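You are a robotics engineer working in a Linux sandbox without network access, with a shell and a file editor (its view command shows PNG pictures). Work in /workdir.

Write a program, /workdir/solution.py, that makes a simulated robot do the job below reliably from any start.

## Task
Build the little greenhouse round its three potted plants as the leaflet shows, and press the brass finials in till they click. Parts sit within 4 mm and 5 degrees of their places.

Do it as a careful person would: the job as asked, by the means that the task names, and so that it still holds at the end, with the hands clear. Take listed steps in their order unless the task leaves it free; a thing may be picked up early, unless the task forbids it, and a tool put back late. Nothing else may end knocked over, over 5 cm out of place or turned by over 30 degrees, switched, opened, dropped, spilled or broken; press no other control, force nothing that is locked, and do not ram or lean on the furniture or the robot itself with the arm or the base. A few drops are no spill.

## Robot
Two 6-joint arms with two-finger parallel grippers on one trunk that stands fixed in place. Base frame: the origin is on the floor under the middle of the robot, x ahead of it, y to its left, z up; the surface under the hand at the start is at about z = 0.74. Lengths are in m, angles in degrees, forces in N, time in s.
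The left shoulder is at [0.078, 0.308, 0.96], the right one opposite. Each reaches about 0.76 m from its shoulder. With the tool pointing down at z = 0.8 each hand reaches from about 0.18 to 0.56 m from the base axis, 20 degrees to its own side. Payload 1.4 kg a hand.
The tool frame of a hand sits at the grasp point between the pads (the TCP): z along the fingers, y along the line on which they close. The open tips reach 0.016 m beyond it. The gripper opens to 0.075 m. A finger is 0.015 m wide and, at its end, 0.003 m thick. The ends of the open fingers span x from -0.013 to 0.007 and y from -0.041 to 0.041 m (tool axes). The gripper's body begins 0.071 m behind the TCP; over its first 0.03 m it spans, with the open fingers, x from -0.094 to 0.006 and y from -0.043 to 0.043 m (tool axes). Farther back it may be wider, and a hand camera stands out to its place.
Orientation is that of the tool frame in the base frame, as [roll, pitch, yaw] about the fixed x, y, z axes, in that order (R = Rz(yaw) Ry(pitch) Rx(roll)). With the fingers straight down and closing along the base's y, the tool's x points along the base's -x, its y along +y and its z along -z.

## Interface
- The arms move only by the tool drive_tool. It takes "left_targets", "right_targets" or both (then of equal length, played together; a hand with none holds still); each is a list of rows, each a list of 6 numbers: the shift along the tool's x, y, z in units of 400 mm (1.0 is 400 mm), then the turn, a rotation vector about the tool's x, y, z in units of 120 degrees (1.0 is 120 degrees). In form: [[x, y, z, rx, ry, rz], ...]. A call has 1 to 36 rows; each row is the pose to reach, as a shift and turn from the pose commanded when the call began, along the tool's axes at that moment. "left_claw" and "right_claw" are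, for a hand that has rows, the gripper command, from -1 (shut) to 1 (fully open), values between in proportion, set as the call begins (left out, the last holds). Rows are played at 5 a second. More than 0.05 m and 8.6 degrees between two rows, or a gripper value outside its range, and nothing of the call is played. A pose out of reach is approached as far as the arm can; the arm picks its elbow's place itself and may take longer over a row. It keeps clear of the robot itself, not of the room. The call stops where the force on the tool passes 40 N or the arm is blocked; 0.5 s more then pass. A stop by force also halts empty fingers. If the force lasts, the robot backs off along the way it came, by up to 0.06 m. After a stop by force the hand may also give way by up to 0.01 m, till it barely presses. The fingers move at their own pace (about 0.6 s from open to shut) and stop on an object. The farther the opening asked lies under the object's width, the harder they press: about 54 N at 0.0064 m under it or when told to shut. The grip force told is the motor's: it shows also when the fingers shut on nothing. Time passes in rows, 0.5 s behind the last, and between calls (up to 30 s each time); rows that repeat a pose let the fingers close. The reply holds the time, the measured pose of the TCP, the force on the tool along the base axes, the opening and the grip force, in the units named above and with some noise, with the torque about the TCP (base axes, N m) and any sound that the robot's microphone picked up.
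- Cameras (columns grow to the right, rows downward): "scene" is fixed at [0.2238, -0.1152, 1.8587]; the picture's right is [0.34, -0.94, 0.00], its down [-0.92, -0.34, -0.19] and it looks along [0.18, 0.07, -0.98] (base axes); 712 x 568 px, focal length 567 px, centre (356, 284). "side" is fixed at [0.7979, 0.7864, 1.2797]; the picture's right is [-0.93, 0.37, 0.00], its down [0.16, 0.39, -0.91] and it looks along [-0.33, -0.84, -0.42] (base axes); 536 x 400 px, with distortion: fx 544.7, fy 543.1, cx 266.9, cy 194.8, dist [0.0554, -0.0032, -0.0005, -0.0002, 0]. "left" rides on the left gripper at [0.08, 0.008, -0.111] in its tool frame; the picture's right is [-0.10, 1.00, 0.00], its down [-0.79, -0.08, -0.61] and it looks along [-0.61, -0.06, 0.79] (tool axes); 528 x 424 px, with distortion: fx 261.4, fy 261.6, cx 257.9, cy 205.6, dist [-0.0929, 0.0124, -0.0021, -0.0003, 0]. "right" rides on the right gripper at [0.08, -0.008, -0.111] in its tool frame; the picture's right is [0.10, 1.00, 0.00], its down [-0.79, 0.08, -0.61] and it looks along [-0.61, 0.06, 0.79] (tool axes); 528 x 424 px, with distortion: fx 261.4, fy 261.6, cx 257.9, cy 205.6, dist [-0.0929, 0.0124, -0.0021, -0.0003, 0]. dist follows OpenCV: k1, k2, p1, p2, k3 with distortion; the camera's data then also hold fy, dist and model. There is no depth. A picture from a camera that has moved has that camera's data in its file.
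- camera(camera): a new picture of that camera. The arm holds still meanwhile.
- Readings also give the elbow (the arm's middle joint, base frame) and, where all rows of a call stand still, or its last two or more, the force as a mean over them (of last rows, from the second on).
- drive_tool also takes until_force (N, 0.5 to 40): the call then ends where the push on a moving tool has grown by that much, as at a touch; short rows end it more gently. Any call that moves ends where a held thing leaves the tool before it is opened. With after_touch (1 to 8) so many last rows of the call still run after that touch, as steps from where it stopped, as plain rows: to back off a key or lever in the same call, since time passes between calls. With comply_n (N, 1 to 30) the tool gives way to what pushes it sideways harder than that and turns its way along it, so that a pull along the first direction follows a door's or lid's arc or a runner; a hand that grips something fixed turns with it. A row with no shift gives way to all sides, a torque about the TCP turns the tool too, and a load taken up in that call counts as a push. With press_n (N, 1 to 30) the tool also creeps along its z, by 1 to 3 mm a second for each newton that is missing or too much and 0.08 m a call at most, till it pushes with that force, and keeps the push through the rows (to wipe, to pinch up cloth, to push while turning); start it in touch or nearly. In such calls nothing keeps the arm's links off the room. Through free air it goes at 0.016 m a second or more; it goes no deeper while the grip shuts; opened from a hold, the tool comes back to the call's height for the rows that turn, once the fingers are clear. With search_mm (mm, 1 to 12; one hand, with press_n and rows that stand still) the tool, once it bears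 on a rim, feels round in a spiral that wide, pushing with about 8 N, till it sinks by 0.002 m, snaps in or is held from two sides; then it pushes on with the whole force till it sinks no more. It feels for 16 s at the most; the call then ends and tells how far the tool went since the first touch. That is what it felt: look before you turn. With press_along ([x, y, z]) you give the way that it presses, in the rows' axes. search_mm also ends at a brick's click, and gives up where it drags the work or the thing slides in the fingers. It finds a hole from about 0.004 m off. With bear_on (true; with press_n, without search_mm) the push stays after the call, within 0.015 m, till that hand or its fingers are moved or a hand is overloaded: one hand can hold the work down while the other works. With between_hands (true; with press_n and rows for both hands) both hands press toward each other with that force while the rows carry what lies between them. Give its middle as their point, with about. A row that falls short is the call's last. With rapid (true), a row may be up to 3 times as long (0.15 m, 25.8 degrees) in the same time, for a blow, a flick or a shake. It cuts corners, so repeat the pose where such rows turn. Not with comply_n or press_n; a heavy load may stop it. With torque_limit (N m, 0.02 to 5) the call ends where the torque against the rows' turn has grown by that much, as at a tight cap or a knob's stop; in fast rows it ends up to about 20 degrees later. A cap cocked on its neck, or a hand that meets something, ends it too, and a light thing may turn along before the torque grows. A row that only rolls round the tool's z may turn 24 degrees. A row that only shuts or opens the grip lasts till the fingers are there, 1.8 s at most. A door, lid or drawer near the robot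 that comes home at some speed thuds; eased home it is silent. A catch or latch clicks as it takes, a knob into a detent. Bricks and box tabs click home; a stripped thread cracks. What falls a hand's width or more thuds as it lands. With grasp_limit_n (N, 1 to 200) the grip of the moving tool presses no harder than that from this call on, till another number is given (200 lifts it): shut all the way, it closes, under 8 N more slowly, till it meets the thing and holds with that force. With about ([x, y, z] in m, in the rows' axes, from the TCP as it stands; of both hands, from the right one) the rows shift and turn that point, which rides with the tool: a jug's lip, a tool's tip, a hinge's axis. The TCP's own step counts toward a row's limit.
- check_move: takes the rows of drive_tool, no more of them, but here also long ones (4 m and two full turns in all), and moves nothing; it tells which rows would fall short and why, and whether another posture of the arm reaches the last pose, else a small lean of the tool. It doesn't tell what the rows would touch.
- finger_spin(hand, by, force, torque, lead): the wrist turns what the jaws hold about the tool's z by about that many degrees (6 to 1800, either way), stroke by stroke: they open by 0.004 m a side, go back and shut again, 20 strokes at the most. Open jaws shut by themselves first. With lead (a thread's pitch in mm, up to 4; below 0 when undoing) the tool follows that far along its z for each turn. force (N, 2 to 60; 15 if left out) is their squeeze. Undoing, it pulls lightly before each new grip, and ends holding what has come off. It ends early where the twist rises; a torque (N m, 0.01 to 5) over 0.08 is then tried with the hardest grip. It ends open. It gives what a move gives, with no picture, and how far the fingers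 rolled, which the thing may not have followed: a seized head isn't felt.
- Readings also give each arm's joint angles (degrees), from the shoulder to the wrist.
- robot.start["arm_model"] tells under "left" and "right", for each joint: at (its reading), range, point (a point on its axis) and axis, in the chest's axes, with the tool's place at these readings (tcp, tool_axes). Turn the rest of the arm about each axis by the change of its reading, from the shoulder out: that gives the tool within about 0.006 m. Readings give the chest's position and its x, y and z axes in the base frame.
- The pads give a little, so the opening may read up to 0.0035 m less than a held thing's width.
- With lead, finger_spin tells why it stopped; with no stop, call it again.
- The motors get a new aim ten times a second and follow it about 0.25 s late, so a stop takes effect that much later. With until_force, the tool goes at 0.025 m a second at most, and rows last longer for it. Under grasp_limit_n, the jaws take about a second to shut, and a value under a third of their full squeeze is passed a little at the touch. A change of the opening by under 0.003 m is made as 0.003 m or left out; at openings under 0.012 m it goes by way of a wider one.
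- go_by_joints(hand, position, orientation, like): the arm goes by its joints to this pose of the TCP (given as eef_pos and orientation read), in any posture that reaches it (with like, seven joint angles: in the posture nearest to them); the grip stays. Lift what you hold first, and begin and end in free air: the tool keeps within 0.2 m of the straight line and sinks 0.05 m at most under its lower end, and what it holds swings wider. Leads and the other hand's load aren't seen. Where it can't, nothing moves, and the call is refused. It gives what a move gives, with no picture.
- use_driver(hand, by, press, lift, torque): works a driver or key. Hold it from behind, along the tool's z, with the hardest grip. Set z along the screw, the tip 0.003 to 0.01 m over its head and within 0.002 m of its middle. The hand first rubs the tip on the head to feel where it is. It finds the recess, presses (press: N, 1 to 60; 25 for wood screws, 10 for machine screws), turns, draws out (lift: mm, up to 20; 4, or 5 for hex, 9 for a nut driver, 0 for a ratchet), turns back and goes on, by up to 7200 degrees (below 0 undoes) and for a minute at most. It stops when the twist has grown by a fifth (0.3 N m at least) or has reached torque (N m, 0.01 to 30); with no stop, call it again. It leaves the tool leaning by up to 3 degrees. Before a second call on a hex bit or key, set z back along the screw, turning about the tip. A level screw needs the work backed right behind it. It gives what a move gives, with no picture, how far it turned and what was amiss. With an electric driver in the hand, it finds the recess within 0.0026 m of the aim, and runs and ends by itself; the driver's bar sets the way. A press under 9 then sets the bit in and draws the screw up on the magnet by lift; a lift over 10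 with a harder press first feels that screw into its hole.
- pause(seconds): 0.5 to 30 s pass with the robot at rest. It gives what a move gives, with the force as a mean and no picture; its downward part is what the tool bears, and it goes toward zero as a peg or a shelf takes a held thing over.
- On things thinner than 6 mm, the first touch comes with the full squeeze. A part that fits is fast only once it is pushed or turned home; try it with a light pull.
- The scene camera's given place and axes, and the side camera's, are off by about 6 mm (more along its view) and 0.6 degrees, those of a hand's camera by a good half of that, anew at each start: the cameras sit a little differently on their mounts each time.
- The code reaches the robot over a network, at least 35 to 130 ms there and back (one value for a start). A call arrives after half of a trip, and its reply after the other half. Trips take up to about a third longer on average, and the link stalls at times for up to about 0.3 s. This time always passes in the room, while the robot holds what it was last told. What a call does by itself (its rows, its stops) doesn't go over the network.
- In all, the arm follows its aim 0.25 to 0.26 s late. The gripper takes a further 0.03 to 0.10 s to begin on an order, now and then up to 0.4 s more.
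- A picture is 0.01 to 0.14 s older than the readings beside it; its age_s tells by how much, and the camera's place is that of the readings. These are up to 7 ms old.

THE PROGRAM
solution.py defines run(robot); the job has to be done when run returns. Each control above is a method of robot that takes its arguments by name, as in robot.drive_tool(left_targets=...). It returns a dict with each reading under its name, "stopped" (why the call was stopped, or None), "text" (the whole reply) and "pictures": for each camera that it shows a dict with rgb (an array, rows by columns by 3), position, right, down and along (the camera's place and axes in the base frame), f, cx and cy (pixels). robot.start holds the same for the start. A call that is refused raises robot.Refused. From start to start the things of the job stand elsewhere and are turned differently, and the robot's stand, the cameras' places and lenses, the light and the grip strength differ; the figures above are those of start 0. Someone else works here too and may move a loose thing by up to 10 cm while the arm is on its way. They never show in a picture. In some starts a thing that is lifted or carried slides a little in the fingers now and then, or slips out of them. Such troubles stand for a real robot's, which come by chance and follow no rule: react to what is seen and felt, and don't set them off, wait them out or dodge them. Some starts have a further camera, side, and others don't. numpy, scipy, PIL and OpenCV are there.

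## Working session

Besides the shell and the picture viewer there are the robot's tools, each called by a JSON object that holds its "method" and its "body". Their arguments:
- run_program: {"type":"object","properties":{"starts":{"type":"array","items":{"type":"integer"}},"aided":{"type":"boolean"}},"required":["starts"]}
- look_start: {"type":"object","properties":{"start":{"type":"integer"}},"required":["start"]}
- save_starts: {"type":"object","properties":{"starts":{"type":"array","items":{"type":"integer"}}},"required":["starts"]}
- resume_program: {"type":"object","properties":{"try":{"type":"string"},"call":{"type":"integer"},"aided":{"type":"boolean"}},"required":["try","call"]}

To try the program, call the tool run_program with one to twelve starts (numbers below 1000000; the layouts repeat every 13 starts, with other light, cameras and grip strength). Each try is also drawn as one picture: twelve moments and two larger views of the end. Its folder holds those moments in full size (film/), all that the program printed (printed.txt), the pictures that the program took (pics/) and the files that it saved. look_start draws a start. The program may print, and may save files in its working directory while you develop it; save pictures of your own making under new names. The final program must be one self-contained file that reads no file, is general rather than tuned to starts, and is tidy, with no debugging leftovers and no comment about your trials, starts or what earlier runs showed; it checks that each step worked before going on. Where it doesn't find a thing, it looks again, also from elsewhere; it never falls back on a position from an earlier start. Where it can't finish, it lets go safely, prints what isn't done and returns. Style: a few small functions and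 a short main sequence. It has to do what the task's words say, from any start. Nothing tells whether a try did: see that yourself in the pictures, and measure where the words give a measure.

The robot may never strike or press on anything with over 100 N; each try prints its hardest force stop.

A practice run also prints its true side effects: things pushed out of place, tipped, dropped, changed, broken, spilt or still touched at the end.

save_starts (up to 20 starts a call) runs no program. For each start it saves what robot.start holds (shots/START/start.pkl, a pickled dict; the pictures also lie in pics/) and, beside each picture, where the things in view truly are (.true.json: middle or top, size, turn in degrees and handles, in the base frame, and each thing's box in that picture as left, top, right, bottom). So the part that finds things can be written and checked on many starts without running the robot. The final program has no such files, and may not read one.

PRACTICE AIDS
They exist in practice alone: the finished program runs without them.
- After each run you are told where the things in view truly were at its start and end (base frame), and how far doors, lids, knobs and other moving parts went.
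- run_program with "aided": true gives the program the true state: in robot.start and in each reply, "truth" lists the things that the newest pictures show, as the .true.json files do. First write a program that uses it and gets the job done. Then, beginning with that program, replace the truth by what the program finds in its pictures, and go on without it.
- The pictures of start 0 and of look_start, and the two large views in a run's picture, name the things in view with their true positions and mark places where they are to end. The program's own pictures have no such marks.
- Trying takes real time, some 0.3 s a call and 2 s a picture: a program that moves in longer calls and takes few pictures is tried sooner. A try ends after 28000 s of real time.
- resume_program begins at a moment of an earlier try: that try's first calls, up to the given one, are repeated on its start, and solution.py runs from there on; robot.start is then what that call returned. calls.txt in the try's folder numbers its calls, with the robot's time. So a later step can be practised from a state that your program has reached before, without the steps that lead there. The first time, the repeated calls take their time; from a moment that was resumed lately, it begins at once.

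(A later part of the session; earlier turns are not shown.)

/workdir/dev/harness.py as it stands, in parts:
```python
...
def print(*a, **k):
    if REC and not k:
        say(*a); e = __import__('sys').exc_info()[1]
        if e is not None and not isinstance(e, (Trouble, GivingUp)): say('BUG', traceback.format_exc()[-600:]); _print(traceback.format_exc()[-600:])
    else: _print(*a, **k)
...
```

{"method": "run_program", "body": {"starts": [92,93,94,95,96,97,98,99,100,101,102,103]}}

```text
start 92: the program ran to its end; ended at 2049 s after 1103 calls; force stops 0; side effects: none; picture: runs/044_start92/film.png
truly, at the start (base frame, m): small aloe pot middle [0.343, -0.107, 0.778], turned -30.0 degrees; small moss pot middle [0.261, 0.081, 0.778], turned -154.0 degrees; small houseleek pot middle [0.302, -0.008, 0.778], turned 85.0 degrees; corner post middle [0.56, 0.35, 0.816], turned -90.0 degrees; corner post middle [0.5, 0.35, 0.816], turned -90.0 degrees; corner post middle [0.44, 0.35, 0.816], turned -90.0 degrees; corner post middle [0.38, 0.35, 0.816], turned -90.0 degrees; wide pane middle [0.57, 0.21, 0.798], turned -90.0 degrees; narrow pane middle [0.466, 0.21, 0.798], turned -90.0 degrees; wide pane middle [0.518, 0.21, 0.798], turned -90.0 degrees; narrow pane middle [0.414, 0.21, 0.798], turned -90.0 degrees; eaves frame middle [0.525, -0.27, 0.755], turned -90.0 degrees; ridge bar middle [0.347, -0.375, 0.758], turned 0.0 degrees; gable middle [0.355, 0.21, 0.776], turned -90.0 degrees; roof pane middle [0.395, -0.24, 0.758], turned -90.0 degrees; gable middle [0.295, 0.21, 0.776], turned -90.0 degrees
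truly, at the end (base frame, m): small aloe pot middle [0.451, 0.037, 0.799], turned -71.0 degrees; small moss pot middle [0.453, -0.009, 0.799], turned -154.0 degrees; small houseleek pot middle [0.453, -0.057, 0.799], turned 116.0 degrees; corner post middle [0.406, 0.069, 0.82], turned -89.0 degrees; corner post middle [0.498, 0.07, 0.82], turned -88.0 degrees; corner post middle [0.5, -0.09, 0.82], turned -89.0 degrees; corner post middle [0.408, -0.091, 0.82], turned -89.0 degrees; wide pane middle [0.407, -0.01, 0.819], turned -89.0 degrees; narrow pane middle [0.454, -0.09, 0.819], turned 1.0 degrees; wide pane middle [0.499, -0.009, 0.819], turned -89.0 degrees; narrow pane middle [0.451, 0.07, 0.819], turned 0.0 degrees; eaves frame middle [0.453, -0.01, 0.876], turned 91.0 degrees; ridge bar middle [0.452, -0.01, 0.921], turned 91.0 degrees; gable middle [0.452, 0.056, 0.899], turned 1.0 degrees; roof pane middle [0.492, -0.01, 0.916], turned -89.0 degrees; gable middle [0.453, -0.076, 0.899], turned -179.0 degrees
The greenhouse is built.

start 93: the program ran to its end; ended at 1993 s after 1128 calls; force stops 0; side effects: none; picture: runs/044_start93/film.png
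truly, at the start (base frame, m): small aloe pot middle [0.392, -0.155, 0.778], turned -53.0 degrees; small moss pot middle [0.378, -0.072, 0.778], turned 31.0 degrees; small houseleek pot middle [0.297, -0.145, 0.778], turned -144.0 degrees; corner post middle [0.61, 0.25, 0.816], turned -90.0 degrees; corner post middle [0.55, 0.25, 0.816], turned -90.0 degrees; corner post middle [0.49, 0.25, 0.816], turned -90.0 degrees; corner post middle [0.43, 0.25, 0.816], turned -90.0 degrees; wide pane middle [0.62, 0.11, 0.798], turned -90.0 degrees; narrow pane middle [0.516, 0.11, 0.798], turned -90.0 degrees; wide pane middle [0.568, 0.11, 0.798], turned -90.0 degrees; narrow pane middle [0.464, 0.11, 0.798], turned -90.0 degrees; eaves frame middle [0.651, -0.421, 0.755], turned -10.0 degrees; ridge bar middle [0.276, -0.294, 0.749], turned 96.0 degrees; gable middle [0.405, 0.11, 0.776], turned -90.0 degrees; roof pane middle [0.492, -0.321, 0.758], turned 81.0 degrees; gable middle [0.345, 0.11, 0.776], turned -90.0 degrees
truly, at the end (base frame, m): small aloe pot middle [0.503, -0.06, 0.799], turned -53.0 degrees; small moss pot middle [0.502, -0.109, 0.799], turned -90.0 degrees; small houseleek pot middle [0.504, -0.155, 0.799], turned -129.0 degrees; corner post middle [0.457, -0.029, 0.82], turned 91.0 degrees; corner post middle [0.549, -0.028, 0.82], turned 0.0 degrees; corner post middle [0.458, -0.189, 0.82], turned -89.0 degrees; corner post middle [0.55, -0.188, 0.82], turned -90.0 degrees; wide pane middle [0.457, -0.109, 0.819], turned -90.0 degrees; narrow pane middle [0.502, -0.028, 0.819], turned -179.0 degrees; wide pane middle [0.549, -0.108, 0.819], turned -90.0 degrees; narrow pane middle [0.504, -0.188, 0.819], turned -179.0 degrees; eaves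 frame middle [0.504, -0.108, 0.876], turned 90.0 degrees; ridge bar middle [0.504, -0.108, 0.921], turned -89.0 degrees; gable middle [0.505, -0.174, 0.899], turned -179.0 degrees; roof pane middle [0.464, -0.108, 0.916], turned 91.0 degrees; gable middle [0.503, -0.042, 0.899], turned -179.0 degrees
The greenhouse is built.

start 94: the program ran to its end; ended at 4199 s after 2475 calls; force stops 0; side effects: none; picture: runs/044_start94/film.png
truly, at the start (base frame, m): small aloe pot middle [0.325, -0.042, 0.769], turned 122.0 degrees; small moss pot middle [0.35, 0.262, 0.778], turned -89.0 degrees; small houseleek pot middle [0.405, -0.034, 0.778], turned 113.0 degrees; corner post middle [0.66, 0.4, 0.816], turned -90.0 degrees; corner post middle [0.6, 0.4, 0.816], turned -90.0 degrees; corner post middle [0.54, 0.4, 0.816], turned -90.0 degrees; corner post middle [0.48, 0.4, 0.816], turned -90.0 degrees; wide pane middle [0.67, 0.26, 0.798], turned -90.0 degrees; narrow pane middle [0.566, 0.26, 0.798], turned -90.0 degrees; wide pane middle [0.618, 0.26, 0.798], turned -90.0 degrees; narrow pane middle [0.514, 0.26, 0.798], turned -90.0 degrees; eaves frame middle [0.637, -0.274, 0.755], turned 3.0 degrees; ridge bar middle [0.42, -0.321, 0.758], turned -3.0 degrees; gable middle [0.455, 0.26, 0.776], turned -90.0 degrees; roof pane middle [0.495, -0.19, 0.758], turned -90.0 degrees; gable middle [0.395, 0.26, 0.776], turned -90.0 degrees
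truly, at the end (base frame, m): small aloe pot middle [0.585, 0.054, 0.799], turned 128.0 degrees; small moss pot middle [0.577, 0.007, 0.799], turned -119.0 degrees; small houseleek pot middle [0.568, -0.036, 0.799], turned 73.0 degrees; corner post middle [0.546, 0.096, 0.82], turned -100.0 degrees; corner post middle [0.608, -0.078, 0.82], turned -100.0 degrees; corner post middle [0.636, 0.08, 0.82], turned -100.0 degrees; corner post middle [0.517, -0.061, 0.82], turned 80.0 degrees; wide pane middle [0.622, 0.002, 0.819], turned -101.0 degrees; narrow pane middle [0.562, -0.069, 0.819], turned 170.0 degrees; wide pane middle [0.587, 0.156, 0.764], turned 116.0 degrees; narrow pane middle [0.59, 0.089, 0.826], turned 170.0 degrees; eaves frame middle [0.581, 0.309, 0.769], turned 0.0 degrees; ridge bar middle [0.419, -0.318, 0.758], turned -3.0 degrees; gable middle [0.45, 0.264, 0.776], turned -90.0 degrees; roof pane middle [0.493, -0.186, 0.758], turned -89.0 degrees; gable middle [0.39, 0.264, 0.776], turned -90.0 degrees
A setback: the wide has slipped out.
A setback: the narrow does not go in.
A setback: the narrow does not go in.
A setback: the narrow does not go in.
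A setback: the narrow does not go in.
A setback: the narrow does not go in.
A setback: the narrow does not go in.
A setback: the narrow does not go in.
A setback: the narrow does not go in.
A setback: the narrow does not go in.
A setback: the eaves does not go in.
A setback: the eaves does not go in.
A setback: the eaves does not go in.
A setback: the eaves does not go in.
A setback: the eaves does not go in.
A setback: the eaves does not go in.
A setback: the eaves does not go in.
A setback: the eaves does not go in.
A setback: the eaves does not go in.
A setback: the eaves does not go in.
A setback: the eaves does not go in.
A setback: the eaves does not go in.
A setback: the eaves does not go in.
A setback: the eaves does not go in.
A setback: the eaves does not go in.
A setback: the eaves does not go in.
A setback: the eaves does not go in.
A setback: the eaves does not go in.
Stopped: the eaves can't be built in.
Not built in: eaves, gable, gable, ridge, finial, finial, roof, roof.

start 95: the program ran to its end; ended at 1942 s after 1065 calls; force stops 0; side effects: none; picture: runs/044_start95/film.png
truly, at the start (base frame, m): small aloe pot middle [0.358, -0.1, 0.778], turned -91.0 degrees; small moss pot middle [0.226, -0.097, 0.769], turned -84.0 degrees; small houseleek pot middle [0.248, 0.111, 0.778], turned 76.0 degrees; corner post middle [0.56, 0.3, 0.816], turned -90.0 degrees; corner post middle [0.5, 0.3, 0.816], turned -90.0 degrees; corner post middle [0.44, 0.3, 0.816], turned -90.0 degrees; corner post middle [0.38, 0.3, 0.816], turned -90.0 degrees; wide pane middle [0.57, 0.16, 0.798], turned -90.0 degrees; narrow pane middle [0.466, 0.16, 0.798], turned -90.0 degrees; wide pane middle [0.518, 0.16, 0.798], turned -90.0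 degrees; narrow pane middle [0.414, 0.16, 0.798], turned -90.0 degrees; eaves frame middle [0.525, -0.32, 0.755], turned -90.0 degrees; ridge bar middle [0.347, -0.425, 0.758], turned 0.0 degrees; gable middle [0.355, 0.16, 0.776], turned -90.0 degrees; roof pane middle [0.42, -0.281, 0.758], turned 86.0 degrees; gable middle [0.295, 0.16, 0.776], turned -90.0 degrees
truly, at the end (base frame, m): small aloe pot middle [0.449, -0.011, 0.799], turned 2.0 degrees; small moss pot middle [0.451, -0.059, 0.799], turned 67.0 degrees; small houseleek pot middle [0.451, -0.108, 0.799], turned 93.0 degrees; corner post middle [0.404, 0.019, 0.82], turned 1.0 degrees; corner post middle [0.496, 0.021, 0.82], turned 91.0 degrees; corner post middle [0.498, -0.14, 0.82], turned -90.0 degrees; corner post middle [0.406, -0.141, 0.82], turned -89.0 degrees; wide pane middle [0.497, -0.059, 0.819], turned -89.0 degrees; narrow pane middle [0.449, 0.019, 0.819], turned 1.0 degrees; wide pane middle [0.405, -0.061, 0.819], turned -89.0 degrees; narrow pane middle [0.451, -0.14, 0.819], turned -179.0 degrees; eaves frame middle [0.451, -0.061, 0.876], turned 91.0 degrees; ridge bar middle [0.451, -0.061, 0.921], turned 91.0 degrees; gable middle [0.452, -0.127, 0.899], turned -179.0 degrees; roof pane middle [0.49, -0.06, 0.916], turned 91.0 degrees; gable middle [0.449, 0.005, 0.899], turned -179.0 degrees
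A setback: no clear way for the right arm.
The greenhouse is built.

start 96: the program ran to its end; ended at 2083 s after 1148 calls; force stops 0; side effects: none; picture: runs/044_start96/film.png
truly, at the start (base frame, m): small aloe pot middle [0.368, -0.23, 0.778], turned -20.0 degrees; small moss pot middle [0.277, 0.371, 0.769], turned 80.0 degrees; small houseleek pot middle [0.539, -0.196, 0.778], turned -105.0 degrees; corner post middle [0.61, 0.35, 0.816], turned -90.0 degrees; corner post middle [0.55, 0.35, 0.816], turned -90.0 degrees; corner post middle [0.49, 0.35, 0.816], turned -90.0 degrees; corner post middle [0.43, 0.35, 0.816], turned -90.0 degrees; wide pane middle [0.62, 0.21, 0.798], turned -90.0 degrees; narrow pane middle [0.516, 0.21, 0.798], turned -90.0 degrees; wide pane middle [0.568, 0.21, 0.798], turned -90.0 degrees; narrow pane middle [0.464, 0.21, 0.798], turned -90.0 degrees; eaves frame middle [0.583, -0.306, 0.755], turned 179.0 degrees; ridge bar middle [0.473, -0.403, 0.758], turned -3.0 degrees; gable middle [0.405, 0.21, 0.776], turned -90.0 degrees; roof pane middle [0.445, -0.24, 0.758], turned -90.0 degrees; gable middle [0.345, 0.21, 0.776], turned -90.0 degrees
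truly, at the end (base frame, m): small aloe pot middle [0.504, 0.037, 0.799], turned -20.0 degrees; small moss pot middle [0.506, -0.01, 0.799], turned -70.0 degrees; small houseleek pot middle [0.504, -0.058, 0.799], turned -102.0 degrees; corner post middle [0.459, 0.069, 0.82], turned -180.0 degrees; corner post middle [0.552, -0.09, 0.82], turned -90.0 degrees; corner post middle [0.551, 0.07, 0.82], turned 90.0 degrees; corner post middle [0.46, -0.091, 0.82], turned 90.0 degrees; wide pane middle [0.459, -0.01, 0.819], turned -90.0 degrees; narrow pane middle [0.506, -0.09, 0.819], turned 0.0 degrees; wide pane middle [0.552, -0.009, 0.819], turned -90.0 degrees; narrow pane middle [0.505, 0.07, 0.819], turned 0.0 degrees; eaves frame middle [0.506, -0.01, 0.876], turned -90.0 degrees; ridge bar middle [0.506, -0.009, 0.921], turned 90.0 degrees; gable middle [0.507, -0.076, 0.899], turned -180.0 degrees; roof pane middle [0.546, -0.01, 0.916], turned -90.0 degrees; gable middle [0.506, 0.056, 0.899], turned 0.0 degrees
A setback: the wide is not where it was seen.
A setback: the wide no longer shows.
The greenhouse is built.

start 97: the program ran to its end; ended at 1838 s after 1058 calls; force stops 0; side effects: none; picture: runs/044_start97/film.png
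truly, at the start (base frame, m): small aloe pot middle [0.4, -0.362, 0.778], turned 67.0 degrees; small moss pot middle [0.421, 0.039, 0.778], turned -159.0 degrees; small houseleek pot middle [0.328, -0.014, 0.769], turned -11.0 degrees; corner post middle [0.66, 0.35, 0.816], turned -90.0 degrees; corner post middle [0.6, 0.35, 0.816], turned -90.0 degrees; corner post middle [0.54, 0.35, 0.816], turned -90.0 degrees; corner post middle [0.48, 0.35, 0.816], turned -90.0 degrees; wide pane middle [0.67, 0.21, 0.798], turned -90.0 degrees; narrow pane middle [0.566, 0.21, 0.798], turned -90.0 degrees; wide pane middle [0.618, 0.21, 0.798], turned -90.0 degrees; narrow pane middle [0.514, 0.21, 0.798], turned -90.0 degrees; eaves frame middle [0.625, -0.27, 0.755], turned -90.0 degrees; ridge bar middle [0.472, -0.414, 0.758], turned -2.0 degrees; gable middle [0.455, 0.21, 0.776], turned -90.0 degrees; roof pane middle [0.495, -0.24, 0.758], turned -90.0 degrees; gable middle [0.395, 0.21, 0.776], turned -90.0 degrees
truly, at the end (base frame, m): small aloe pot middle [0.554, 0.038, 0.799], turned -141.0 degrees; small moss pot middle [0.552, -0.01, 0.799], turned 112.0 degrees; small houseleek pot middle [0.552, -0.058, 0.799], turned -24.0 degrees; corner post middle [0.507, 0.07, 0.82], turned 1.0 degrees; corner post middle [0.601, -0.089, 0.82], turned -89.0 degrees; corner post middle [0.599, 0.071, 0.82], turned 1.0 degrees; corner post middle [0.509, -0.09, 0.82], turned -89.0 degrees; wide pane middle [0.508, -0.01, 0.819], turned -89.0 degrees; narrow pane middle [0.554, -0.089, 0.819], turned -179.0 degrees; wide pane middle [0.6, -0.008, 0.819], turned -89.0 degrees; narrow pane middle [0.553, 0.071, 0.819], turned 1.0 degrees; eaves frame middle [0.555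, -0.01, 0.876], turned -89.0 degrees; ridge bar middle [0.555, -0.01, 0.921], turned 91.0 degrees; gable middle [0.556, -0.076, 0.899], turned -179.0 degrees; roof pane middle [0.516, -0.009, 0.916], turned -89.0 degrees; gable middle [0.554, 0.056, 0.899], turned 1.0 degrees
The greenhouse is built.

start 98: the program ran to its end; ended at 1942 s after 1120 calls; force stops 0; side effects: none; picture: runs/044_start98/film.png
truly, at the start (base frame, m): small aloe pot middle [0.346, -0.104, 0.778], turned 27.0 degrees; small moss pot middle [0.37, 0.023, 0.778], turned -115.0 degrees; small houseleek pot middle [0.452, -0.066, 0.778], turned 154.0 degrees; corner post middle [0.66, 0.3, 0.816], turned -90.0 degrees; corner post middle [0.6, 0.3, 0.816], turned -90.0 degrees; corner post middle [0.54, 0.3, 0.816], turned -90.0 degrees; corner post middle [0.48, 0.3, 0.816], turned -90.0 degrees; wide pane middle [0.67, 0.16, 0.798], turned -90.0 degrees; narrow pane middle [0.566, 0.16, 0.798], turned -90.0 degrees; wide pane middle [0.618, 0.16, 0.798], turned -90.0 degrees; narrow pane middle [0.514, 0.16, 0.798], turned -90.0 degrees; eaves frame middle [0.652, -0.376, 0.755], turned 93.0 degrees; ridge bar middle [0.447, -0.425, 0.758], turned 0.0 degrees; gable middle [0.455, 0.16, 0.776], turned -90.0 degrees; roof pane middle [0.526, -0.219, 0.758], turned 173.0 degrees; gable middle [0.395, 0.16, 0.776], turned -90.0 degrees
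truly, at the end (base frame, m): small aloe pot middle [0.552, -0.01, 0.799], turned 103.0 degrees; small moss pot middle [0.55, -0.057, 0.799], turned 155.0 degrees; small houseleek pot middle [0.551, -0.104, 0.799], turned -173.0 degrees; corner post middle [0.506, 0.022, 0.82], turned 1.0 degrees; corner post middle [0.598, 0.023, 0.82], turned -90.0 degrees; corner post middle [0.507, -0.138, 0.82], turned -89.0 degrees; corner post middle [0.599, -0.137, 0.82], turned -179.0 degrees; wide pane middle [0.598, -0.056, 0.819], turned -89.0 degrees; narrow pane middle [0.551, 0.023, 0.819], turned 1.0 degrees; wide pane middle [0.506, -0.057, 0.819], turned -89.0 degrees; narrow pane middle [0.552, -0.137, 0.819], turned -179.0 degrees; eaves frame middle [0.553, -0.057, 0.876], turned 91.0 degrees; ridge bar middle [0.553, -0.058, 0.921], turned 90.0 degrees; gable middle [0.554, -0.123, 0.899], turned -179.0 degrees; roof pane middle [0.513, -0.057, 0.916], turned -89.0 degrees; gable middle [0.552, 0.009, 0.899], turned 1.0 degrees
The greenhouse is built.

start 99: the program ran to its end; ended at 1836 s after 1030 calls; force stops 0; side effects: none; picture: runs/044_start99/film.png
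truly, at the start (base frame, m): small aloe pot middle [0.275, -0.035, 0.769], turned -112.0 degrees; small moss pot middle [0.366, 0.05, 0.778], turned -149.0 degrees; small houseleek pot middle [0.554, -0.215, 0.778], turned -91.0 degrees; corner post middle [0.61, 0.3, 0.816], turned -90.0 degrees; corner post middle [0.55, 0.3, 0.816], turned -90.0 degrees; corner post middle [0.49, 0.3, 0.816], turned -90.0 degrees; corner post middle [0.43, 0.3, 0.816], turned -90.0 degrees; wide pane middle [0.62, 0.16, 0.798], turned -90.0 degrees; narrow pane middle [0.516, 0.16, 0.798], turned -90.0 degrees; wide pane middle [0.568, 0.16, 0.798], turned -90.0 degrees; narrow pane middle [0.464, 0.16, 0.798], turned -90.0 degrees; eaves frame middle [0.57, -0.371, 0.755], turned -96.0 degrees; ridge bar middle [0.397, -0.425, 0.758], turned 0.0 degrees; gable middle [0.405, 0.16, 0.776], turned -90.0 degrees; roof pane middle [0.445, -0.29, 0.758], turned -90.0 degrees; gable middle [0.345, 0.16, 0.776], turned -90.0 degrees
truly, at the end (base frame, m): small aloe pot middle [0.504, -0.009, 0.799], turned -111.0 degrees; small moss pot middle [0.502, -0.058, 0.799], turned -149.0 degrees; small houseleek pot middle [0.503, -0.106, 0.799], turned -31.0 degrees; corner post middle [0.457, 0.022, 0.82], turned -180.0 degrees; corner post middle [0.549, 0.023, 0.82], turned 90.0 degrees; corner post middle [0.459, -0.138, 0.82], turned -179.0 degrees; corner post middle [0.551, -0.137, 0.82], turned -90.0 degrees; wide pane middle [0.458, -0.057, 0.819], turned -90.0 degrees; narrow pane middle [0.504, 0.022, 0.819], turned 0.0 degrees; wide pane middle [0.55, -0.056, 0.819], turned -90.0 degrees; narrow pane middle [0.505, -0.137, 0.819], turned -180.0 degrees; eaves frame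 middle [0.505, -0.057, 0.876], turned -89.0 degrees; ridge bar middle [0.505, -0.056, 0.921], turned 91.0 degrees; gable middle [0.506, -0.122, 0.899], turned -179.0 degrees; roof pane middle [0.465, -0.057, 0.916], turned -89.0 degrees; gable middle [0.504, 0.01, 0.899], turned 1.0 degrees
The greenhouse is built.

start 100: the program ran to its end; ended at 1972 s after 1165 calls; force stops 1, the hardest at 40 N; side effects: none; picture: runs/044_start100/film.png
truly, at the start (base frame, m): small aloe pot middle [0.271, 0.096, 0.778], turned -54.0 degrees; small moss pot middle [0.247, -0.067, 0.778], turned -82.0 degrees; small houseleek pot middle [0.443, 0.176, 0.778], turned -101.0 degrees; corner post middle [0.56, 0.4, 0.816], turned -90.0 degrees; corner post middle [0.5, 0.4, 0.816], turned -90.0 degrees; corner post middle [0.44, 0.4, 0.816], turned -90.0 degrees; corner post middle [0.38, 0.4, 0.816], turned -90.0 degrees; wide pane middle [0.57, 0.26, 0.798], turned -90.0 degrees; narrow pane middle [0.466, 0.26, 0.798], turned -90.0 degrees; wide pane middle [0.518, 0.26, 0.798], turned -90.0 degrees; narrow pane middle [0.414, 0.26, 0.798], turned -90.0 degrees; eaves frame middle [0.525, -0.22, 0.755], turned -90.0 degrees; ridge bar middle [0.347, -0.325, 0.758], turned 0.0 degrees; gable middle [0.355, 0.26, 0.776], turned -90.0 degrees; roof pane middle [0.395, -0.19, 0.758], turned -90.0 degrees; gable middle [0.295, 0.26, 0.776], turned -90.0 degrees
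truly, at the end (base frame, m): small aloe pot middle [0.456, 0.086, 0.799], turned -83.0 degrees; small moss pot middle [0.457, 0.037, 0.799], turned 38.0 degrees; small houseleek pot middle [0.457, -0.011, 0.799], turned -56.0 degrees; corner post middle [0.41, 0.116, 0.82], turned 91.0 degrees; corner post middle [0.503, 0.117, 0.82], turned -89.0 degrees; corner post middle [0.504, -0.043, 0.82], turned -180.0 degrees; corner post middle [0.412, -0.044, 0.82], turned 91.0 degrees; wide pane middle [0.503, 0.037, 0.819], turned -89.0 degrees; narrow pane middle [0.458, -0.043, 0.819], turned 0.0 degrees; wide pane middle [0.411, 0.037, 0.819], turned -89.0 degrees; narrow pane middle [0.456, 0.116, 0.819], turned 0.0 degrees; eaves frame middle [0.457, 0.037, 0.876], turned 90.0 degrees; ridge bar middle [0.457, 0.036, 0.921], turned 91.0 degrees; gable middle [0.458, -0.03, 0.899], turned 0.0 degrees; roof pane middle [0.497, 0.036, 0.916], turned -89.0 degrees; gable middle [0.457, 0.102, 0.899], turned 1.0 degrees
The greenhouse is built.

start 101: the program ran to its end; ended at 1944 s after 1127 calls; force stops 0; side effects: none; picture: runs/044_start101/film.png
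truly, at the start (base frame, m): small aloe pot middle [0.432, 0.134, 0.778], turned -95.0 degrees; small moss pot middle [0.349, 0.222, 0.778], turned -120.0 degrees; small houseleek pot middle [0.44, 0.0, 0.778], turned -56.0 degrees; corner post middle [0.66, 0.4, 0.816], turned -90.0 degrees; corner post middle [0.6, 0.4, 0.816], turned -90.0 degrees; corner post middle [0.54, 0.4, 0.816], turned -90.0 degrees; corner post middle [0.48, 0.4, 0.816], turned -90.0 degrees; wide pane middle [0.67, 0.26, 0.798], turned -90.0 degrees; narrow pane middle [0.566, 0.26, 0.798], turned -90.0 degrees; wide pane middle [0.618, 0.26, 0.798], turned -90.0 degrees; narrow pane middle [0.514, 0.26, 0.798], turned -90.0 degrees; eaves frame middle [0.625, -0.22, 0.755], turned -90.0 degrees; ridge bar middle [0.477, -0.345, 0.758], turned 5.0 degrees; gable middle [0.455, 0.26, 0.776], turned -90.0 degrees; roof pane middle [0.522, -0.224, 0.758], turned 89.0 degrees; gable middle [0.395, 0.26, 0.776], turned -90.0 degrees
truly, at the end (base frame, m): small aloe pot middle [0.556, 0.09, 0.799], turned -153.0 degrees; small moss pot middle [0.555, 0.041, 0.799], turned -61.0 degrees; small houseleek pot middle [0.556, -0.007, 0.799], turned -69.0 degrees; corner post middle [0.603, -0.039, 0.82], turned -90.0 degrees; corner post middle [0.51, 0.121, 0.82], turned -180.0 degrees; corner post middle [0.602, 0.121, 0.82], turned 90.0 degrees; corner post middle [0.511, -0.04, 0.82], turned 90.0 degrees; wide pane middle [0.602, 0.042, 0.819], turned -90.0 degrees; narrow pane middle [0.556, -0.039, 0.819], turned 1.0 degrees; wide pane middle [0.51, 0.041, 0.819], turned -90.0 degrees; narrow pane middle [0.555, 0.121, 0.819], turned 1.0 degrees; eaves frame middle [0.557, 0.04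, 0.876], turned -90.0 degrees; ridge bar middle [0.557, 0.04, 0.921], turned 91.0 degrees; gable middle [0.556, 0.106, 0.899], turned 0.0 degrees; roof pane middle [0.517, 0.041, 0.916], turned 90.0 degrees; gable middle [0.557, -0.026, 0.899], turned -180.0 degrees
The greenhouse is built.

start 102: the program ran to its end; ended at 2193 s after 1257 calls; force stops 4, the hardest at 40 N; side effects: none; picture: runs/044_start102/film.png
truly, at the start (base frame, m): small aloe pot middle [0.305, -0.068, 0.778], turned 89.0 degrees; small moss pot middle [0.297, 0.225, 0.778], turned -98.0 degrees; small houseleek pot middle [0.389, -0.007, 0.778], turned 7.0 degrees; corner post middle [0.61, 0.4, 0.816], turned -90.0 degrees; corner post middle [0.55, 0.4, 0.816], turned -90.0 degrees; corner post middle [0.49, 0.4, 0.816], turned -90.0 degrees; corner post middle [0.43, 0.4, 0.816], turned -90.0 degrees; wide pane middle [0.62, 0.26, 0.798], turned -90.0 degrees; narrow pane middle [0.516, 0.26, 0.798], turned -90.0 degrees; wide pane middle [0.568, 0.26, 0.798], turned -90.0 degrees; narrow pane middle [0.464, 0.26, 0.798], turned -90.0 degrees; eaves frame middle [0.575, -0.22, 0.755], turned -90.0 degrees; ridge bar middle [0.336, -0.314, 0.758], turned -5.0 degrees; gable middle [0.405, 0.26, 0.776], turned -90.0 degrees; roof pane middle [0.445, -0.19, 0.758], turned -90.0 degrees; gable middle [0.345, 0.26, 0.776], turned -90.0 degrees
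truly, at the end (base frame, m): small aloe pot middle [0.498, 0.088, 0.799], turned 77.0 degrees; small moss pot middle [0.498, 0.041, 0.799], turned 173.0 degrees; small houseleek pot middle [0.5, -0.008, 0.799], turned 68.0 degrees; corner post middle [0.452, 0.119, 0.82], turned 91.0 degrees; corner post middle [0.548, -0.039, 0.82], turned 1.0 degrees; corner post middle [0.545, 0.121, 0.82], turned -89.0 degrees; corner post middle [0.455, -0.041, 0.82], turned -89.0 degrees; wide pane middle [0.454, 0.039, 0.819], turned -89.0 degrees; narrow pane middle [0.502, -0.039, 0.819], turned 1.0 degrees; wide pane middle [0.546, 0.041, 0.819], turned -89.0 degrees; narrow pane middle [0.499, 0.12, 0.819], turned 1.0 degrees; eaves frame middle [0.5, 0.04, 0.876], turned -89.0 degrees; ridge bar middle [0.501, 0.04, 0.921], turned -89.0 degrees; gable middle [0.502, -0.026, 0.899], turned 1.0 degrees; roof pane middle [0.54, 0.04, 0.916], turned 91.0 degrees; gable middle [0.499, 0.106, 0.899], turned 1.0 degrees
A setback: the fingers have missed the finial.
A setback: the fingers have missed the finial.
A setback: the fingers have missed the finial.
The greenhouse is built.

start 103: the program ran to its end; ended at 1962 s after 1128 calls; force stops 0; side effects: none; picture: runs/044_start103/film.png
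truly, at the start (base frame, m): small aloe pot middle [0.415, -0.11, 0.778], turned -131.0 degrees; small moss pot middle [0.414, 0.098, 0.778], turned -69.0 degrees; small houseleek pot middle [0.326, -0.069, 0.769], turned -41.0 degrees; corner post middle [0.66, 0.35, 0.816], turned -90.0 degrees; corner post middle [0.6, 0.35, 0.816], turned -90.0 degrees; corner post middle [0.54, 0.35, 0.816], turned -90.0 degrees; corner post middle [0.48, 0.35, 0.816], turned -90.0 degrees; wide pane middle [0.67, 0.21, 0.798], turned -90.0 degrees; narrow pane middle [0.566, 0.21, 0.798], turned -90.0 degrees; wide pane middle [0.618, 0.21, 0.798], turned -90.0 degrees; narrow pane middle [0.514, 0.21, 0.798], turned -90.0 degrees; eaves frame middle [0.621, -0.232, 0.755], turned 80.0 degrees; ridge bar middle [0.429, -0.38, 0.758], turned -18.0 degrees; gable middle [0.455, 0.21, 0.776], turned -90.0 degrees; roof pane middle [0.483, -0.245, 0.758], turned 94.0 degrees; gable middle [0.395, 0.21, 0.776], turned -90.0 degrees
truly, at the end (base frame, m): small aloe pot middle [0.551, 0.043, 0.799], turned -158.0 degrees; small moss pot middle [0.552, -0.005, 0.799], turned -158.0 degrees; small houseleek pot middle [0.553, -0.053, 0.799], turned -55.0 degrees; corner post middle [0.506, 0.074, 0.82], turned 1.0 degrees; corner post middle [0.508, -0.086, 0.82], turned 91.0 degrees; corner post middle [0.6, -0.085, 0.82], turned -179.0 degrees; corner post middle [0.599, 0.075, 0.82], turned 1.0 degrees; wide pane middle [0.507, -0.005, 0.819], turned -89.0 degrees; narrow pane middle [0.553, -0.085, 0.819], turned -179.0 degrees; wide pane middle [0.599, -0.004, 0.819], turned -90.0 degrees; narrow pane middle [0.553, 0.075, 0.819], turned 1.0 degrees; eaves frame middle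 [0.554, -0.006, 0.876], turned 91.0 degrees; ridge bar middle [0.554, -0.005, 0.921], turned -90.0 degrees; gable middle [0.555, -0.072, 0.899], turned -179.0 degrees; roof pane middle [0.514, -0.005, 0.916], turned 91.0 degrees; gable middle [0.553, 0.061, 0.899], turned 1.0 degrees
The greenhouse is built.
```

```bash
cd /workdir; ls runs/044_start94/ runs/044_start94/film; ls runs/044_start94/pics | wc -l; head -5 runs/044_start94/calls.txt | cut -c1-250; diff -rq src src_043; cp solution.py /workdir/dev/final_044.py
```

```text
runs/044_start94/:
calls.txt
film
film.png
pics
printed.txt
solution.py

runs/044_start94/film:
00_0s.png
01_108s.png
02_308s.png
03_587s.png
04_824s.png
05_1128s.png
06_1711s.png
07_2102s.png
08_2530s.png
09_3087s.png
10_3804s.png
11_4199s.png
1132
1 0.8 s go_by_joints
2 3.9 s drive_tool
3 4.7 s go_by_joints
4 5.6 s go_by_joints
5 9.6 s drive_tool
```

View /workdir/runs/044_start94/film.png

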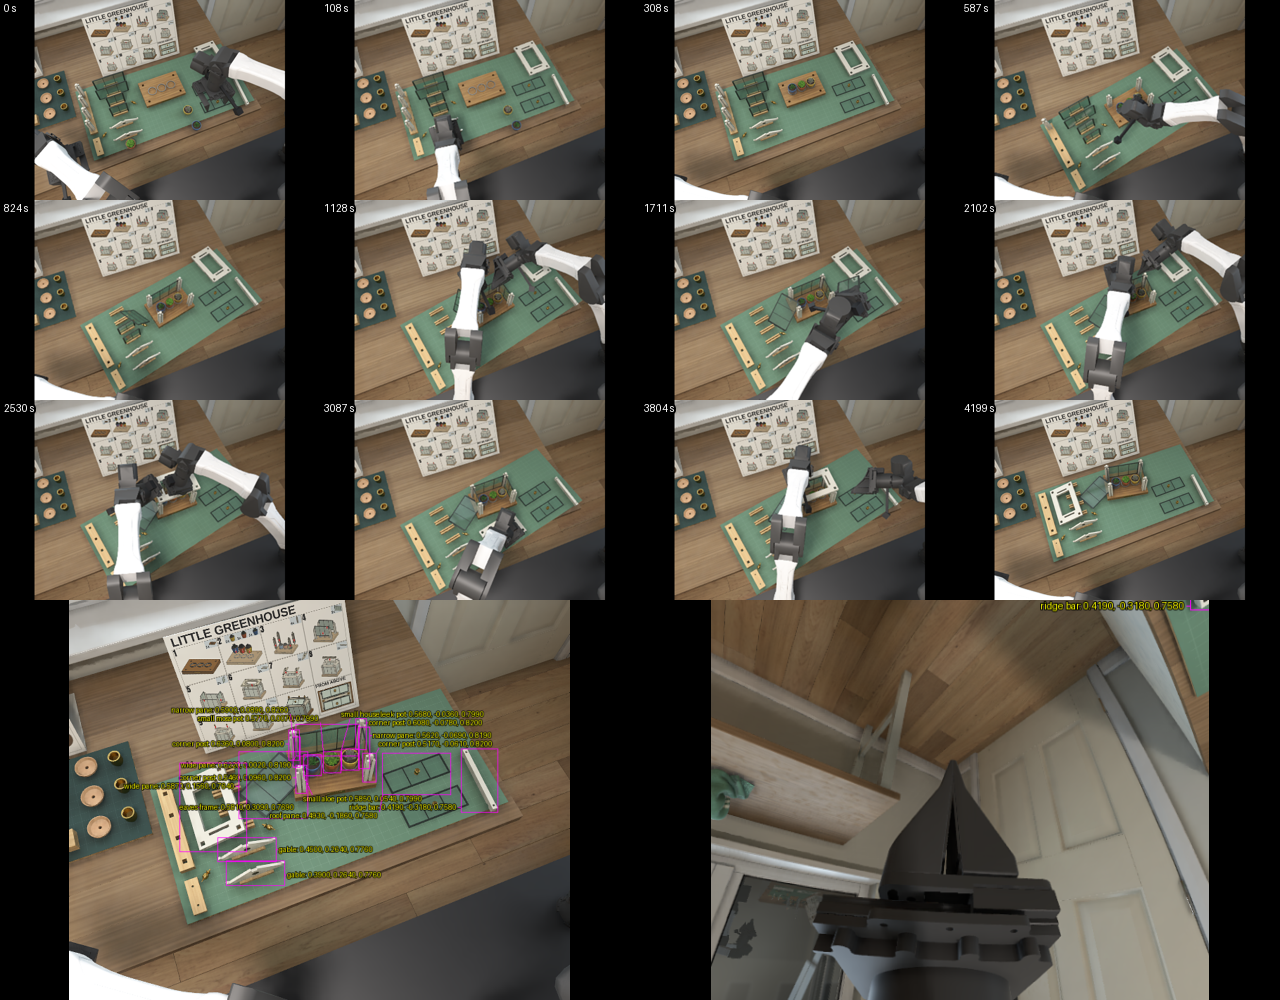

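```bash
cd /workdir; ls runs/044_start92/pics | tail -4; ls runs/044_start92/film; python - <<'E'
import cv2,glob
print(cv2.imread(sorted(glob.glob('runs/044_start92/film/*'))[-1]).shape)
E
cat runs/044_start92/pics/$(ls runs/044_start92/pics | grep scene.json | tail -1) | cut -c1-600; cat dev/harness.py | head -150
```

```text
997_left.json
997_left.png
999_left.json
999_left.png
00_0s.png
01_83s.png
02_219s.png
03_357s.png
04_651s.png
05_817s.png
06_1193s.png
07_1446s.png
08_1600s.png
09_1729s.png
10_2009s.png
11_2049s.png
(400, 640, 3)
{"position": [0.045, 0.0778, 2.1855], "right": [-0.3193, -0.9476, 0.0], "down": [-0.9084, 0.3061, -0.2848], "along": [0.2699, -0.091, -0.9586], "f": 780.3, "cx": 356.0, "cy": 284.0, "age_s": 0.123}
# ---- development harness
import pickle, time, os, traceback, json
np.set_printoptions(precision=1, suppress=True, linewidth=200)
CFG = json.load(open('/workdir/dev/cfg.json'))
class Rec:
    def __init__(s, robot): s.r, s.n, s.start, s.t, s.log, s.Refused = robot, 0, robot.start, 0, [], robot.Refused
    def __getattr__(s, name):
        def f(**k):
            r = getattr(s.r, name)(**k); s.n += 1; s.t = r.get('time', s.t)
            if s.t > CFG.get('cap', 9e9): CFG['cap'] = 9e9; raise GivingUp('cap')
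            if name == 'camera': s.last = r
            else: s.log.append((s.n, name, k, {a: b for a, b in r.items() if a != 'pictures'}))
            if r.get('stopped') or r.get('heard'): say('  ' * ('blocked' in str(r.get('stopped')) and abs(SHOP.arms[0].opening - .0185) < .002) + 'REPLY', name, r.get('stopped'), r.get('heard'))
            return r
        return f
LOG = open('log.txt', 'w') if __name__ not in ('__main__', 'x') else None
def say(*a):
    import re
    s = re.sub(r'np\.(float64|int64)\(([^)]*)\)', r'\2', ' '.join([f'[{REC.n}]'] + [str(x) for x in a])).replace('array', '')
    if LOG: print(s, file=LOG, flush=True)
    if not s.split('] ', 1)[1].startswith(('  ', 'clinch', 'inspect', 'slide', 'move_', 'take', 'set_', 'hand_', 'DONE', '===', 'peer', 'REPLY drive_tool None snap')): _print(s[:150], flush=True)
_print = print
def print(*a, **k):
    if REC and not k:
        say(*a); e = __import__('sys').exc_info()[1]
        if e is not None and not isinstance(e, (Trouble, GivingUp)): say('BUG', traceback.format_exc()[-600:]); _print(traceback.format_exc()[-600:])
    else: _print(*a, **k)
def snapshot(shop):
    par = lambda p: 'mat' if p.parent is shop.mat else 'base' if p.parent is shop.base else [a.body for a in shop.arms].index(p.parent)
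    return pickle.dumps(dict(room=shop.room.local, n=REC.n if REC else 0, mat=shop.mat.local, base=(shop.base.local, shop.base.doubt), strains=[a.strain for a in shop.arms], over=shop.overhead.local, mirages=shop.mirages, random=shop.random,
        parts=[(p.name, par(p), {k: v for k, v in vars(p).items() if k not in ('parent', 'shape', 'kind')}) for p in shop.parts],
        arms=[(a.errors.mean, a.errors.cov, a.eye.local, a.lag, a.reading, a.aim, a.opening) for a in shop.arms]))
def restore(shop, blob):
    d = pickle.loads(blob); shop.mat.put(None, d['mat']); shop.room.put(None, d.get('room', d['mat'])); shop.overhead = Body('scene', None, None, d['over']); shop.mirages = d['mirages']; shop.random = d['random']; shop.parts = []
    for a, (m, c, e, lag, a.reading, a.aim, a.opening) in zip(shop.arms, d['arms']):
        a.errors.mean[:] = m; a.errors.cov = c; a.eye.put(a.body, e); a.lag = lag; a.held = None; a.update()
    for n, par, v in d['parts']:
        if v['home'] is not None: par = 'base'
        p = Part(n, getattr(shop, par) if par in ('mat', 'base') else shop.arms[par].body, np.eye(4), None); vars(p).update(v); shop.parts.append(p)
        if par not in ('mat', 'base'): shop.arms[par].held = p
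    if 'base' in d:
        shop.base.put(shop.mat, *d['base'])
        for a, a.strain in zip(shop.arms, d['strains']): a.update()
    return d['n']
def overlay(view, bodies, scene, s=2):
    im = cv2.resize(np.clip(view.raw[..., ::-1], 0, 255).astype(np.uint8), None, fx=s, fy=s, interpolation=cv2.INTER_CUBIC)
    for o in outlines([view], bodies, scene, 4):
        for u in o.pixels(): cv2.circle(im, tuple(((u + .5) * s * 16 - 8).astype(int)), 4 * s, (255, 0, 255), -1, cv2.LINE_AA, 4)
    return im
U = np.array([1000] * 3 + [57.3] * 3)
def based(T0, T1): return np.r_[T1[:3, 3] - T0[:3, 3], rotvec(T1 @ inv(T0))] * U
REC = None
def instrument():
    look0, view0 = Shop.look, Shop.view
    def view(self, arm):
        v = view0(self, arm); v.pic = REC.last['pictures'][arm.hand]; v.raw = v.pic['rgb']; self.views.append(v); return v
    def look(self, arms, wanted=None):
        self.views = []; blob = snapshot(self); A = [a.body.pose for a in arms]; P = wanted.local if wanted else None; B = self.base.local
        ok = look0(self, arms, wanted); sc = self.everything()
        say('  look', *[f'{a.hand[0]}{"LOST" * v.lost} {based(T, a.body.pose)}' for a, T, v in zip(arms, A, self.views)], f'{wanted.name} {wanted.shown:.2f} {twist_of(inv(P) @ wanted.local) * U} sd {np.sqrt(np.diag(wanted.doubt)) * U}' if wanted else '', *(['BASE', twist_of(self.base.local)[[0, 1, 5]] * U[[0, 1, 5]]] if norm(based(B, self.base.local)) > 0.5 else []))
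        if CFG.get('pics', 1):
            pickle.dump((blob, [a.hand for a in arms], self.parts.index(wanted) if wanted else None, [{**v.pic, 'rgb': cv2.imencode('.png', v.raw)[1]} for v in self.views]), open(f'look{REC.n:04d}.pkl', 'wb'))
            cv2.imwrite(f'look{REC.n:04d}.jpg', np.hstack([overlay(v, [self.mat, self.base] + self.parts, sc)[:600] for v in self.views]))
        return ok
    Shop.look, Shop.view = look, view
    def wrap(name, note):
        f0 = globals()[name]
        def f(*a, **k):
            if note and note(*a): say(name, note(*a))
            return f0(*a, **k)
        globals()[name] = f
    tilt = lambda T: np.degrees(np.arccos(np.clip(-T[2, 2], -1, 1))).round()
    wrap('take', lambda shop, part, arm, grip, way: (part.name, arm.hand, 'at', part.local[:3, 3] * 1000, 'tilt', tilt(part.pose @ grip.poses[0]), 'w', grip.widths[0] * 1000, grip.poses[0, :3, 3] * 1000))
    wrap('set_in_place', lambda shop, arm, depth, goal, drop: (arm.hand, 'opening', round(arm.opening * 1000, 1), 'tilt', tilt(goal @ inv(arm.held.local)), 'drop', drop))
    wrap('hand_over', lambda shop, arm, plan, grip: arm.hand); wrap('set_down', lambda shop, arm, spot: (arm.hand, spot[:3, 3] * 1000))
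    wrap('peer', lambda shop, spot: (missing(shop), spot[:2] * 1000) if missing(shop) else None)
    wrap('inspect', lambda shop, p: ('  ', apply(p.local, p.shape.middle)[0] * 1000)); wrap('review', lambda shop, p: p.name)
    wrap('clinch', lambda shop, finial: (finial.local[:3, 3] * 1000,))
    wrap('move_mat', lambda shop, goal: (based(shop.mat.pose, goal),)); wrap('slide', lambda shop, goal: ('mat at', based(shop.room.pose, shop.mat.pose)[[0, 1, 5]], 'handle left', (apply(goal, HANDLE) - apply(shop.mat.pose, HANDLE))[0] * 1000))
    mount0 = fit_mount
    def mount1(shop, arm): ok = mount0(shop, arm); say('  ' * bool(ok) + 'mount', arm.hand, ok, based(MOUNTS[arm.hand], arm.eye.local)); return ok
    globals()['fit_mount'] = mount1
    pick0 = pick
    def pick1(shop, cost, *a): say('  pick cost %.1f' % cost); return pick0(shop, cost, *a)
    grip0 = Arm.grip
    def grip1(arm, opening, force=200):
        T = arm.body.pose; ok = grip0(arm, opening, force)
        if opening == 0: say('  grip', force, 'op %.1f' % (arm.opening * 1000), based(T, arm.body.pose), 'q', np.degrees(arm.q).round())
        return ok
    globals()['pick'] = pick1; Arm.grip = grip1
    line0 = Arm.line
    def line(arm, T, pace=0.01, free=True, torques=0.0):
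        B = arm.body.pose; ok = line0(arm, T, pace, free, torques)
        if np.any(torques): say('  stroke', arm.hand[0], based(B, arm.body.pose), 'left', based(arm.body.pose, T)[:3], 'F', arm.force)
        return ok
    Arm.line = line
    refind0 = refind
    def refind1(body, *a):
        B = body.local; refind0(body, *a)
        if body.local is not B: say('  refind', body.name, based(B, body.local))
    globals()['refind'] = refind1
    search0, blur0, stock0 = search, Shop.blur, take_stock
    def search1(shop, view, least):
        blob = snapshot(shop); names = missing(shop); F = search0(shop, view, least)
        if names:
            say('  search', view.eye.name, names, [(p.name, round(float(m), 2), (p.local[:3, 3] * 1000).round().tolist()) for m, p in F])
            pic = list(REC.last['pictures'].values())[0]; pickle.dump((blob, view.eye.name, {**pic, 'rgb': cv2.imencode('.png', pic['rgb'])[1]}), open(f'search{REC.n:04d}.pkl', 'wb'))
        return F
    def blur(shop, *a):
        t = time.process_time(); b = blur0(shop, *a); say('  blur', (np.sort(b)[[0, len(b) // 2, -1]] * 1000).round(2).tolist(), '%.1fs' % (time.process_time() - t)); return b
    def stock(shop, name=None):
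        stock0(shop, name); say('  stock', ' '.join('%s %.2f' % (p.name[:2], p.plain) for p in shop.parts if p.home is None and p.name in LOOSE))
    globals().update(search=search1, take_stock=stock); Shop.blur = blur
    sink0, settle0 = sink, Arm.settle
    def sink1(arm, T, feet, *a, **k):
        n = REC.n; ok = sink0(arm, T, feet, *a, **k); say('  sink', ok, REC.n - n, (arm.misses(T, feet)[[0, -1][:len(feet)]] * 1000).round(1).tolist(), 'F', arm.force); return ok
    def settle1(arm, T, feet, *a):
        n = REC.n; ok = settle0(arm, T, feet, *a); say('  settle', ok, REC.n - n, (arm.misses(T, feet).mean(0) * 1000), based(arm.body.pose, T)[3:], 'n %.1f' % worst(arm.amiss(T, feet, a[0])[0]), 'bend %.0f' % (np.degrees(arm.q[2]) + 76)); return ok
    dip0, push0 = Arm.dip, Arm.push
    def dip(arm, d):
        T = arm.body.pose; ok = dip0(arm, d); say('  dip %.1f' % (d * 1000), based(T, arm.body.pose)[:3], 'F', arm.force); return ok
    def push(arm, f, *a):
        T = arm.body.pose; ok = push0(arm, f, *a); say('  push', f, based(T, arm.body.pose), 'F', arm.force, 'op %.1f' % (arm.opening * 1000)); return ok
    Arm.dip, Arm.push = dip, push; globals().update(settle0=settle0, dip0=dip0)
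    globals()['sink'] = sink1; Arm.settle = settle1
run0, survey0, do0 = run, survey, Step.do
def survey(shop):
    shop.views = []; globals()['SHOP'] = shop
    if REC.start['time'] > 0:
        import glob
        ds = [(f, pickle.load(open(f, 'rb'))) for f in sorted(glob.glob('/workdir/runs/*/step*.pkl'), reverse=True)]
        f, d = min(ds, key=lambda x: round(sum(norm(r[4] - a.reading) for r, a in zip(x[1]['arms'], shop.arms)), 2))
        print('resume', f); REC.n = restore(shop, pickle.dumps(d)); CFG['first'] = int(f.split('step')[-1][:2])
    else:
        survey0(shop)
        for a in shop.arms: say('  ', a.hand, 'offsets', np.degrees(a.errors.offset(a.reading)), 'stand', a.errors.mean[:6] * U, 'lag', np.degrees(a.lag).ravel())
    if CFG.get('extra'): globals().update(shop=shop); exec(open(CFG['extra']).read(), globals()); raise GivingUp('extra')
def do(step):
    i = next(i for i, s in enumerate(STEPS) if s[1] is step.place); shop = step.shop
    open(f'step{i:02d}_{REC.n}.pkl', 'wb').write(snapshot(shop)); say(f'=== {i} {step.name} t={REC.t:.0f} real={time.time() - T00:.0f}')
    if i >= CFG.get('until', 99): raise GivingUp('until')
    if i == CFG.get('flip'):
        CFG['flip'] = None; F = pose(mm(0, 0, 38), turn(X, 180)); colour0, clinch0 = by_colour, clinch
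        for p in spare(shop, 'finial'): p.put(p.parent, p.local @ F, p.doubt)
        def colour1(shop, p, view, reach):
            L = p.local; p.local = L @ F; q, local, u = colour0(shop, p, view, reach); p.local = L; return q, local @ F, u
        def clinch1(*a): globals()['by_colour'] = colour0; return clinch0(*a)
        globals().update(by_colour=colour1, clinch=clinch1)
    do0(step)
    for p in [p for p in shop.parts if p.home is not None and norm(p.home[:3, 3] - step.place[:3, 3]) < 1e-4]: say('DONE', step.name, based(p.home, p.local))
```

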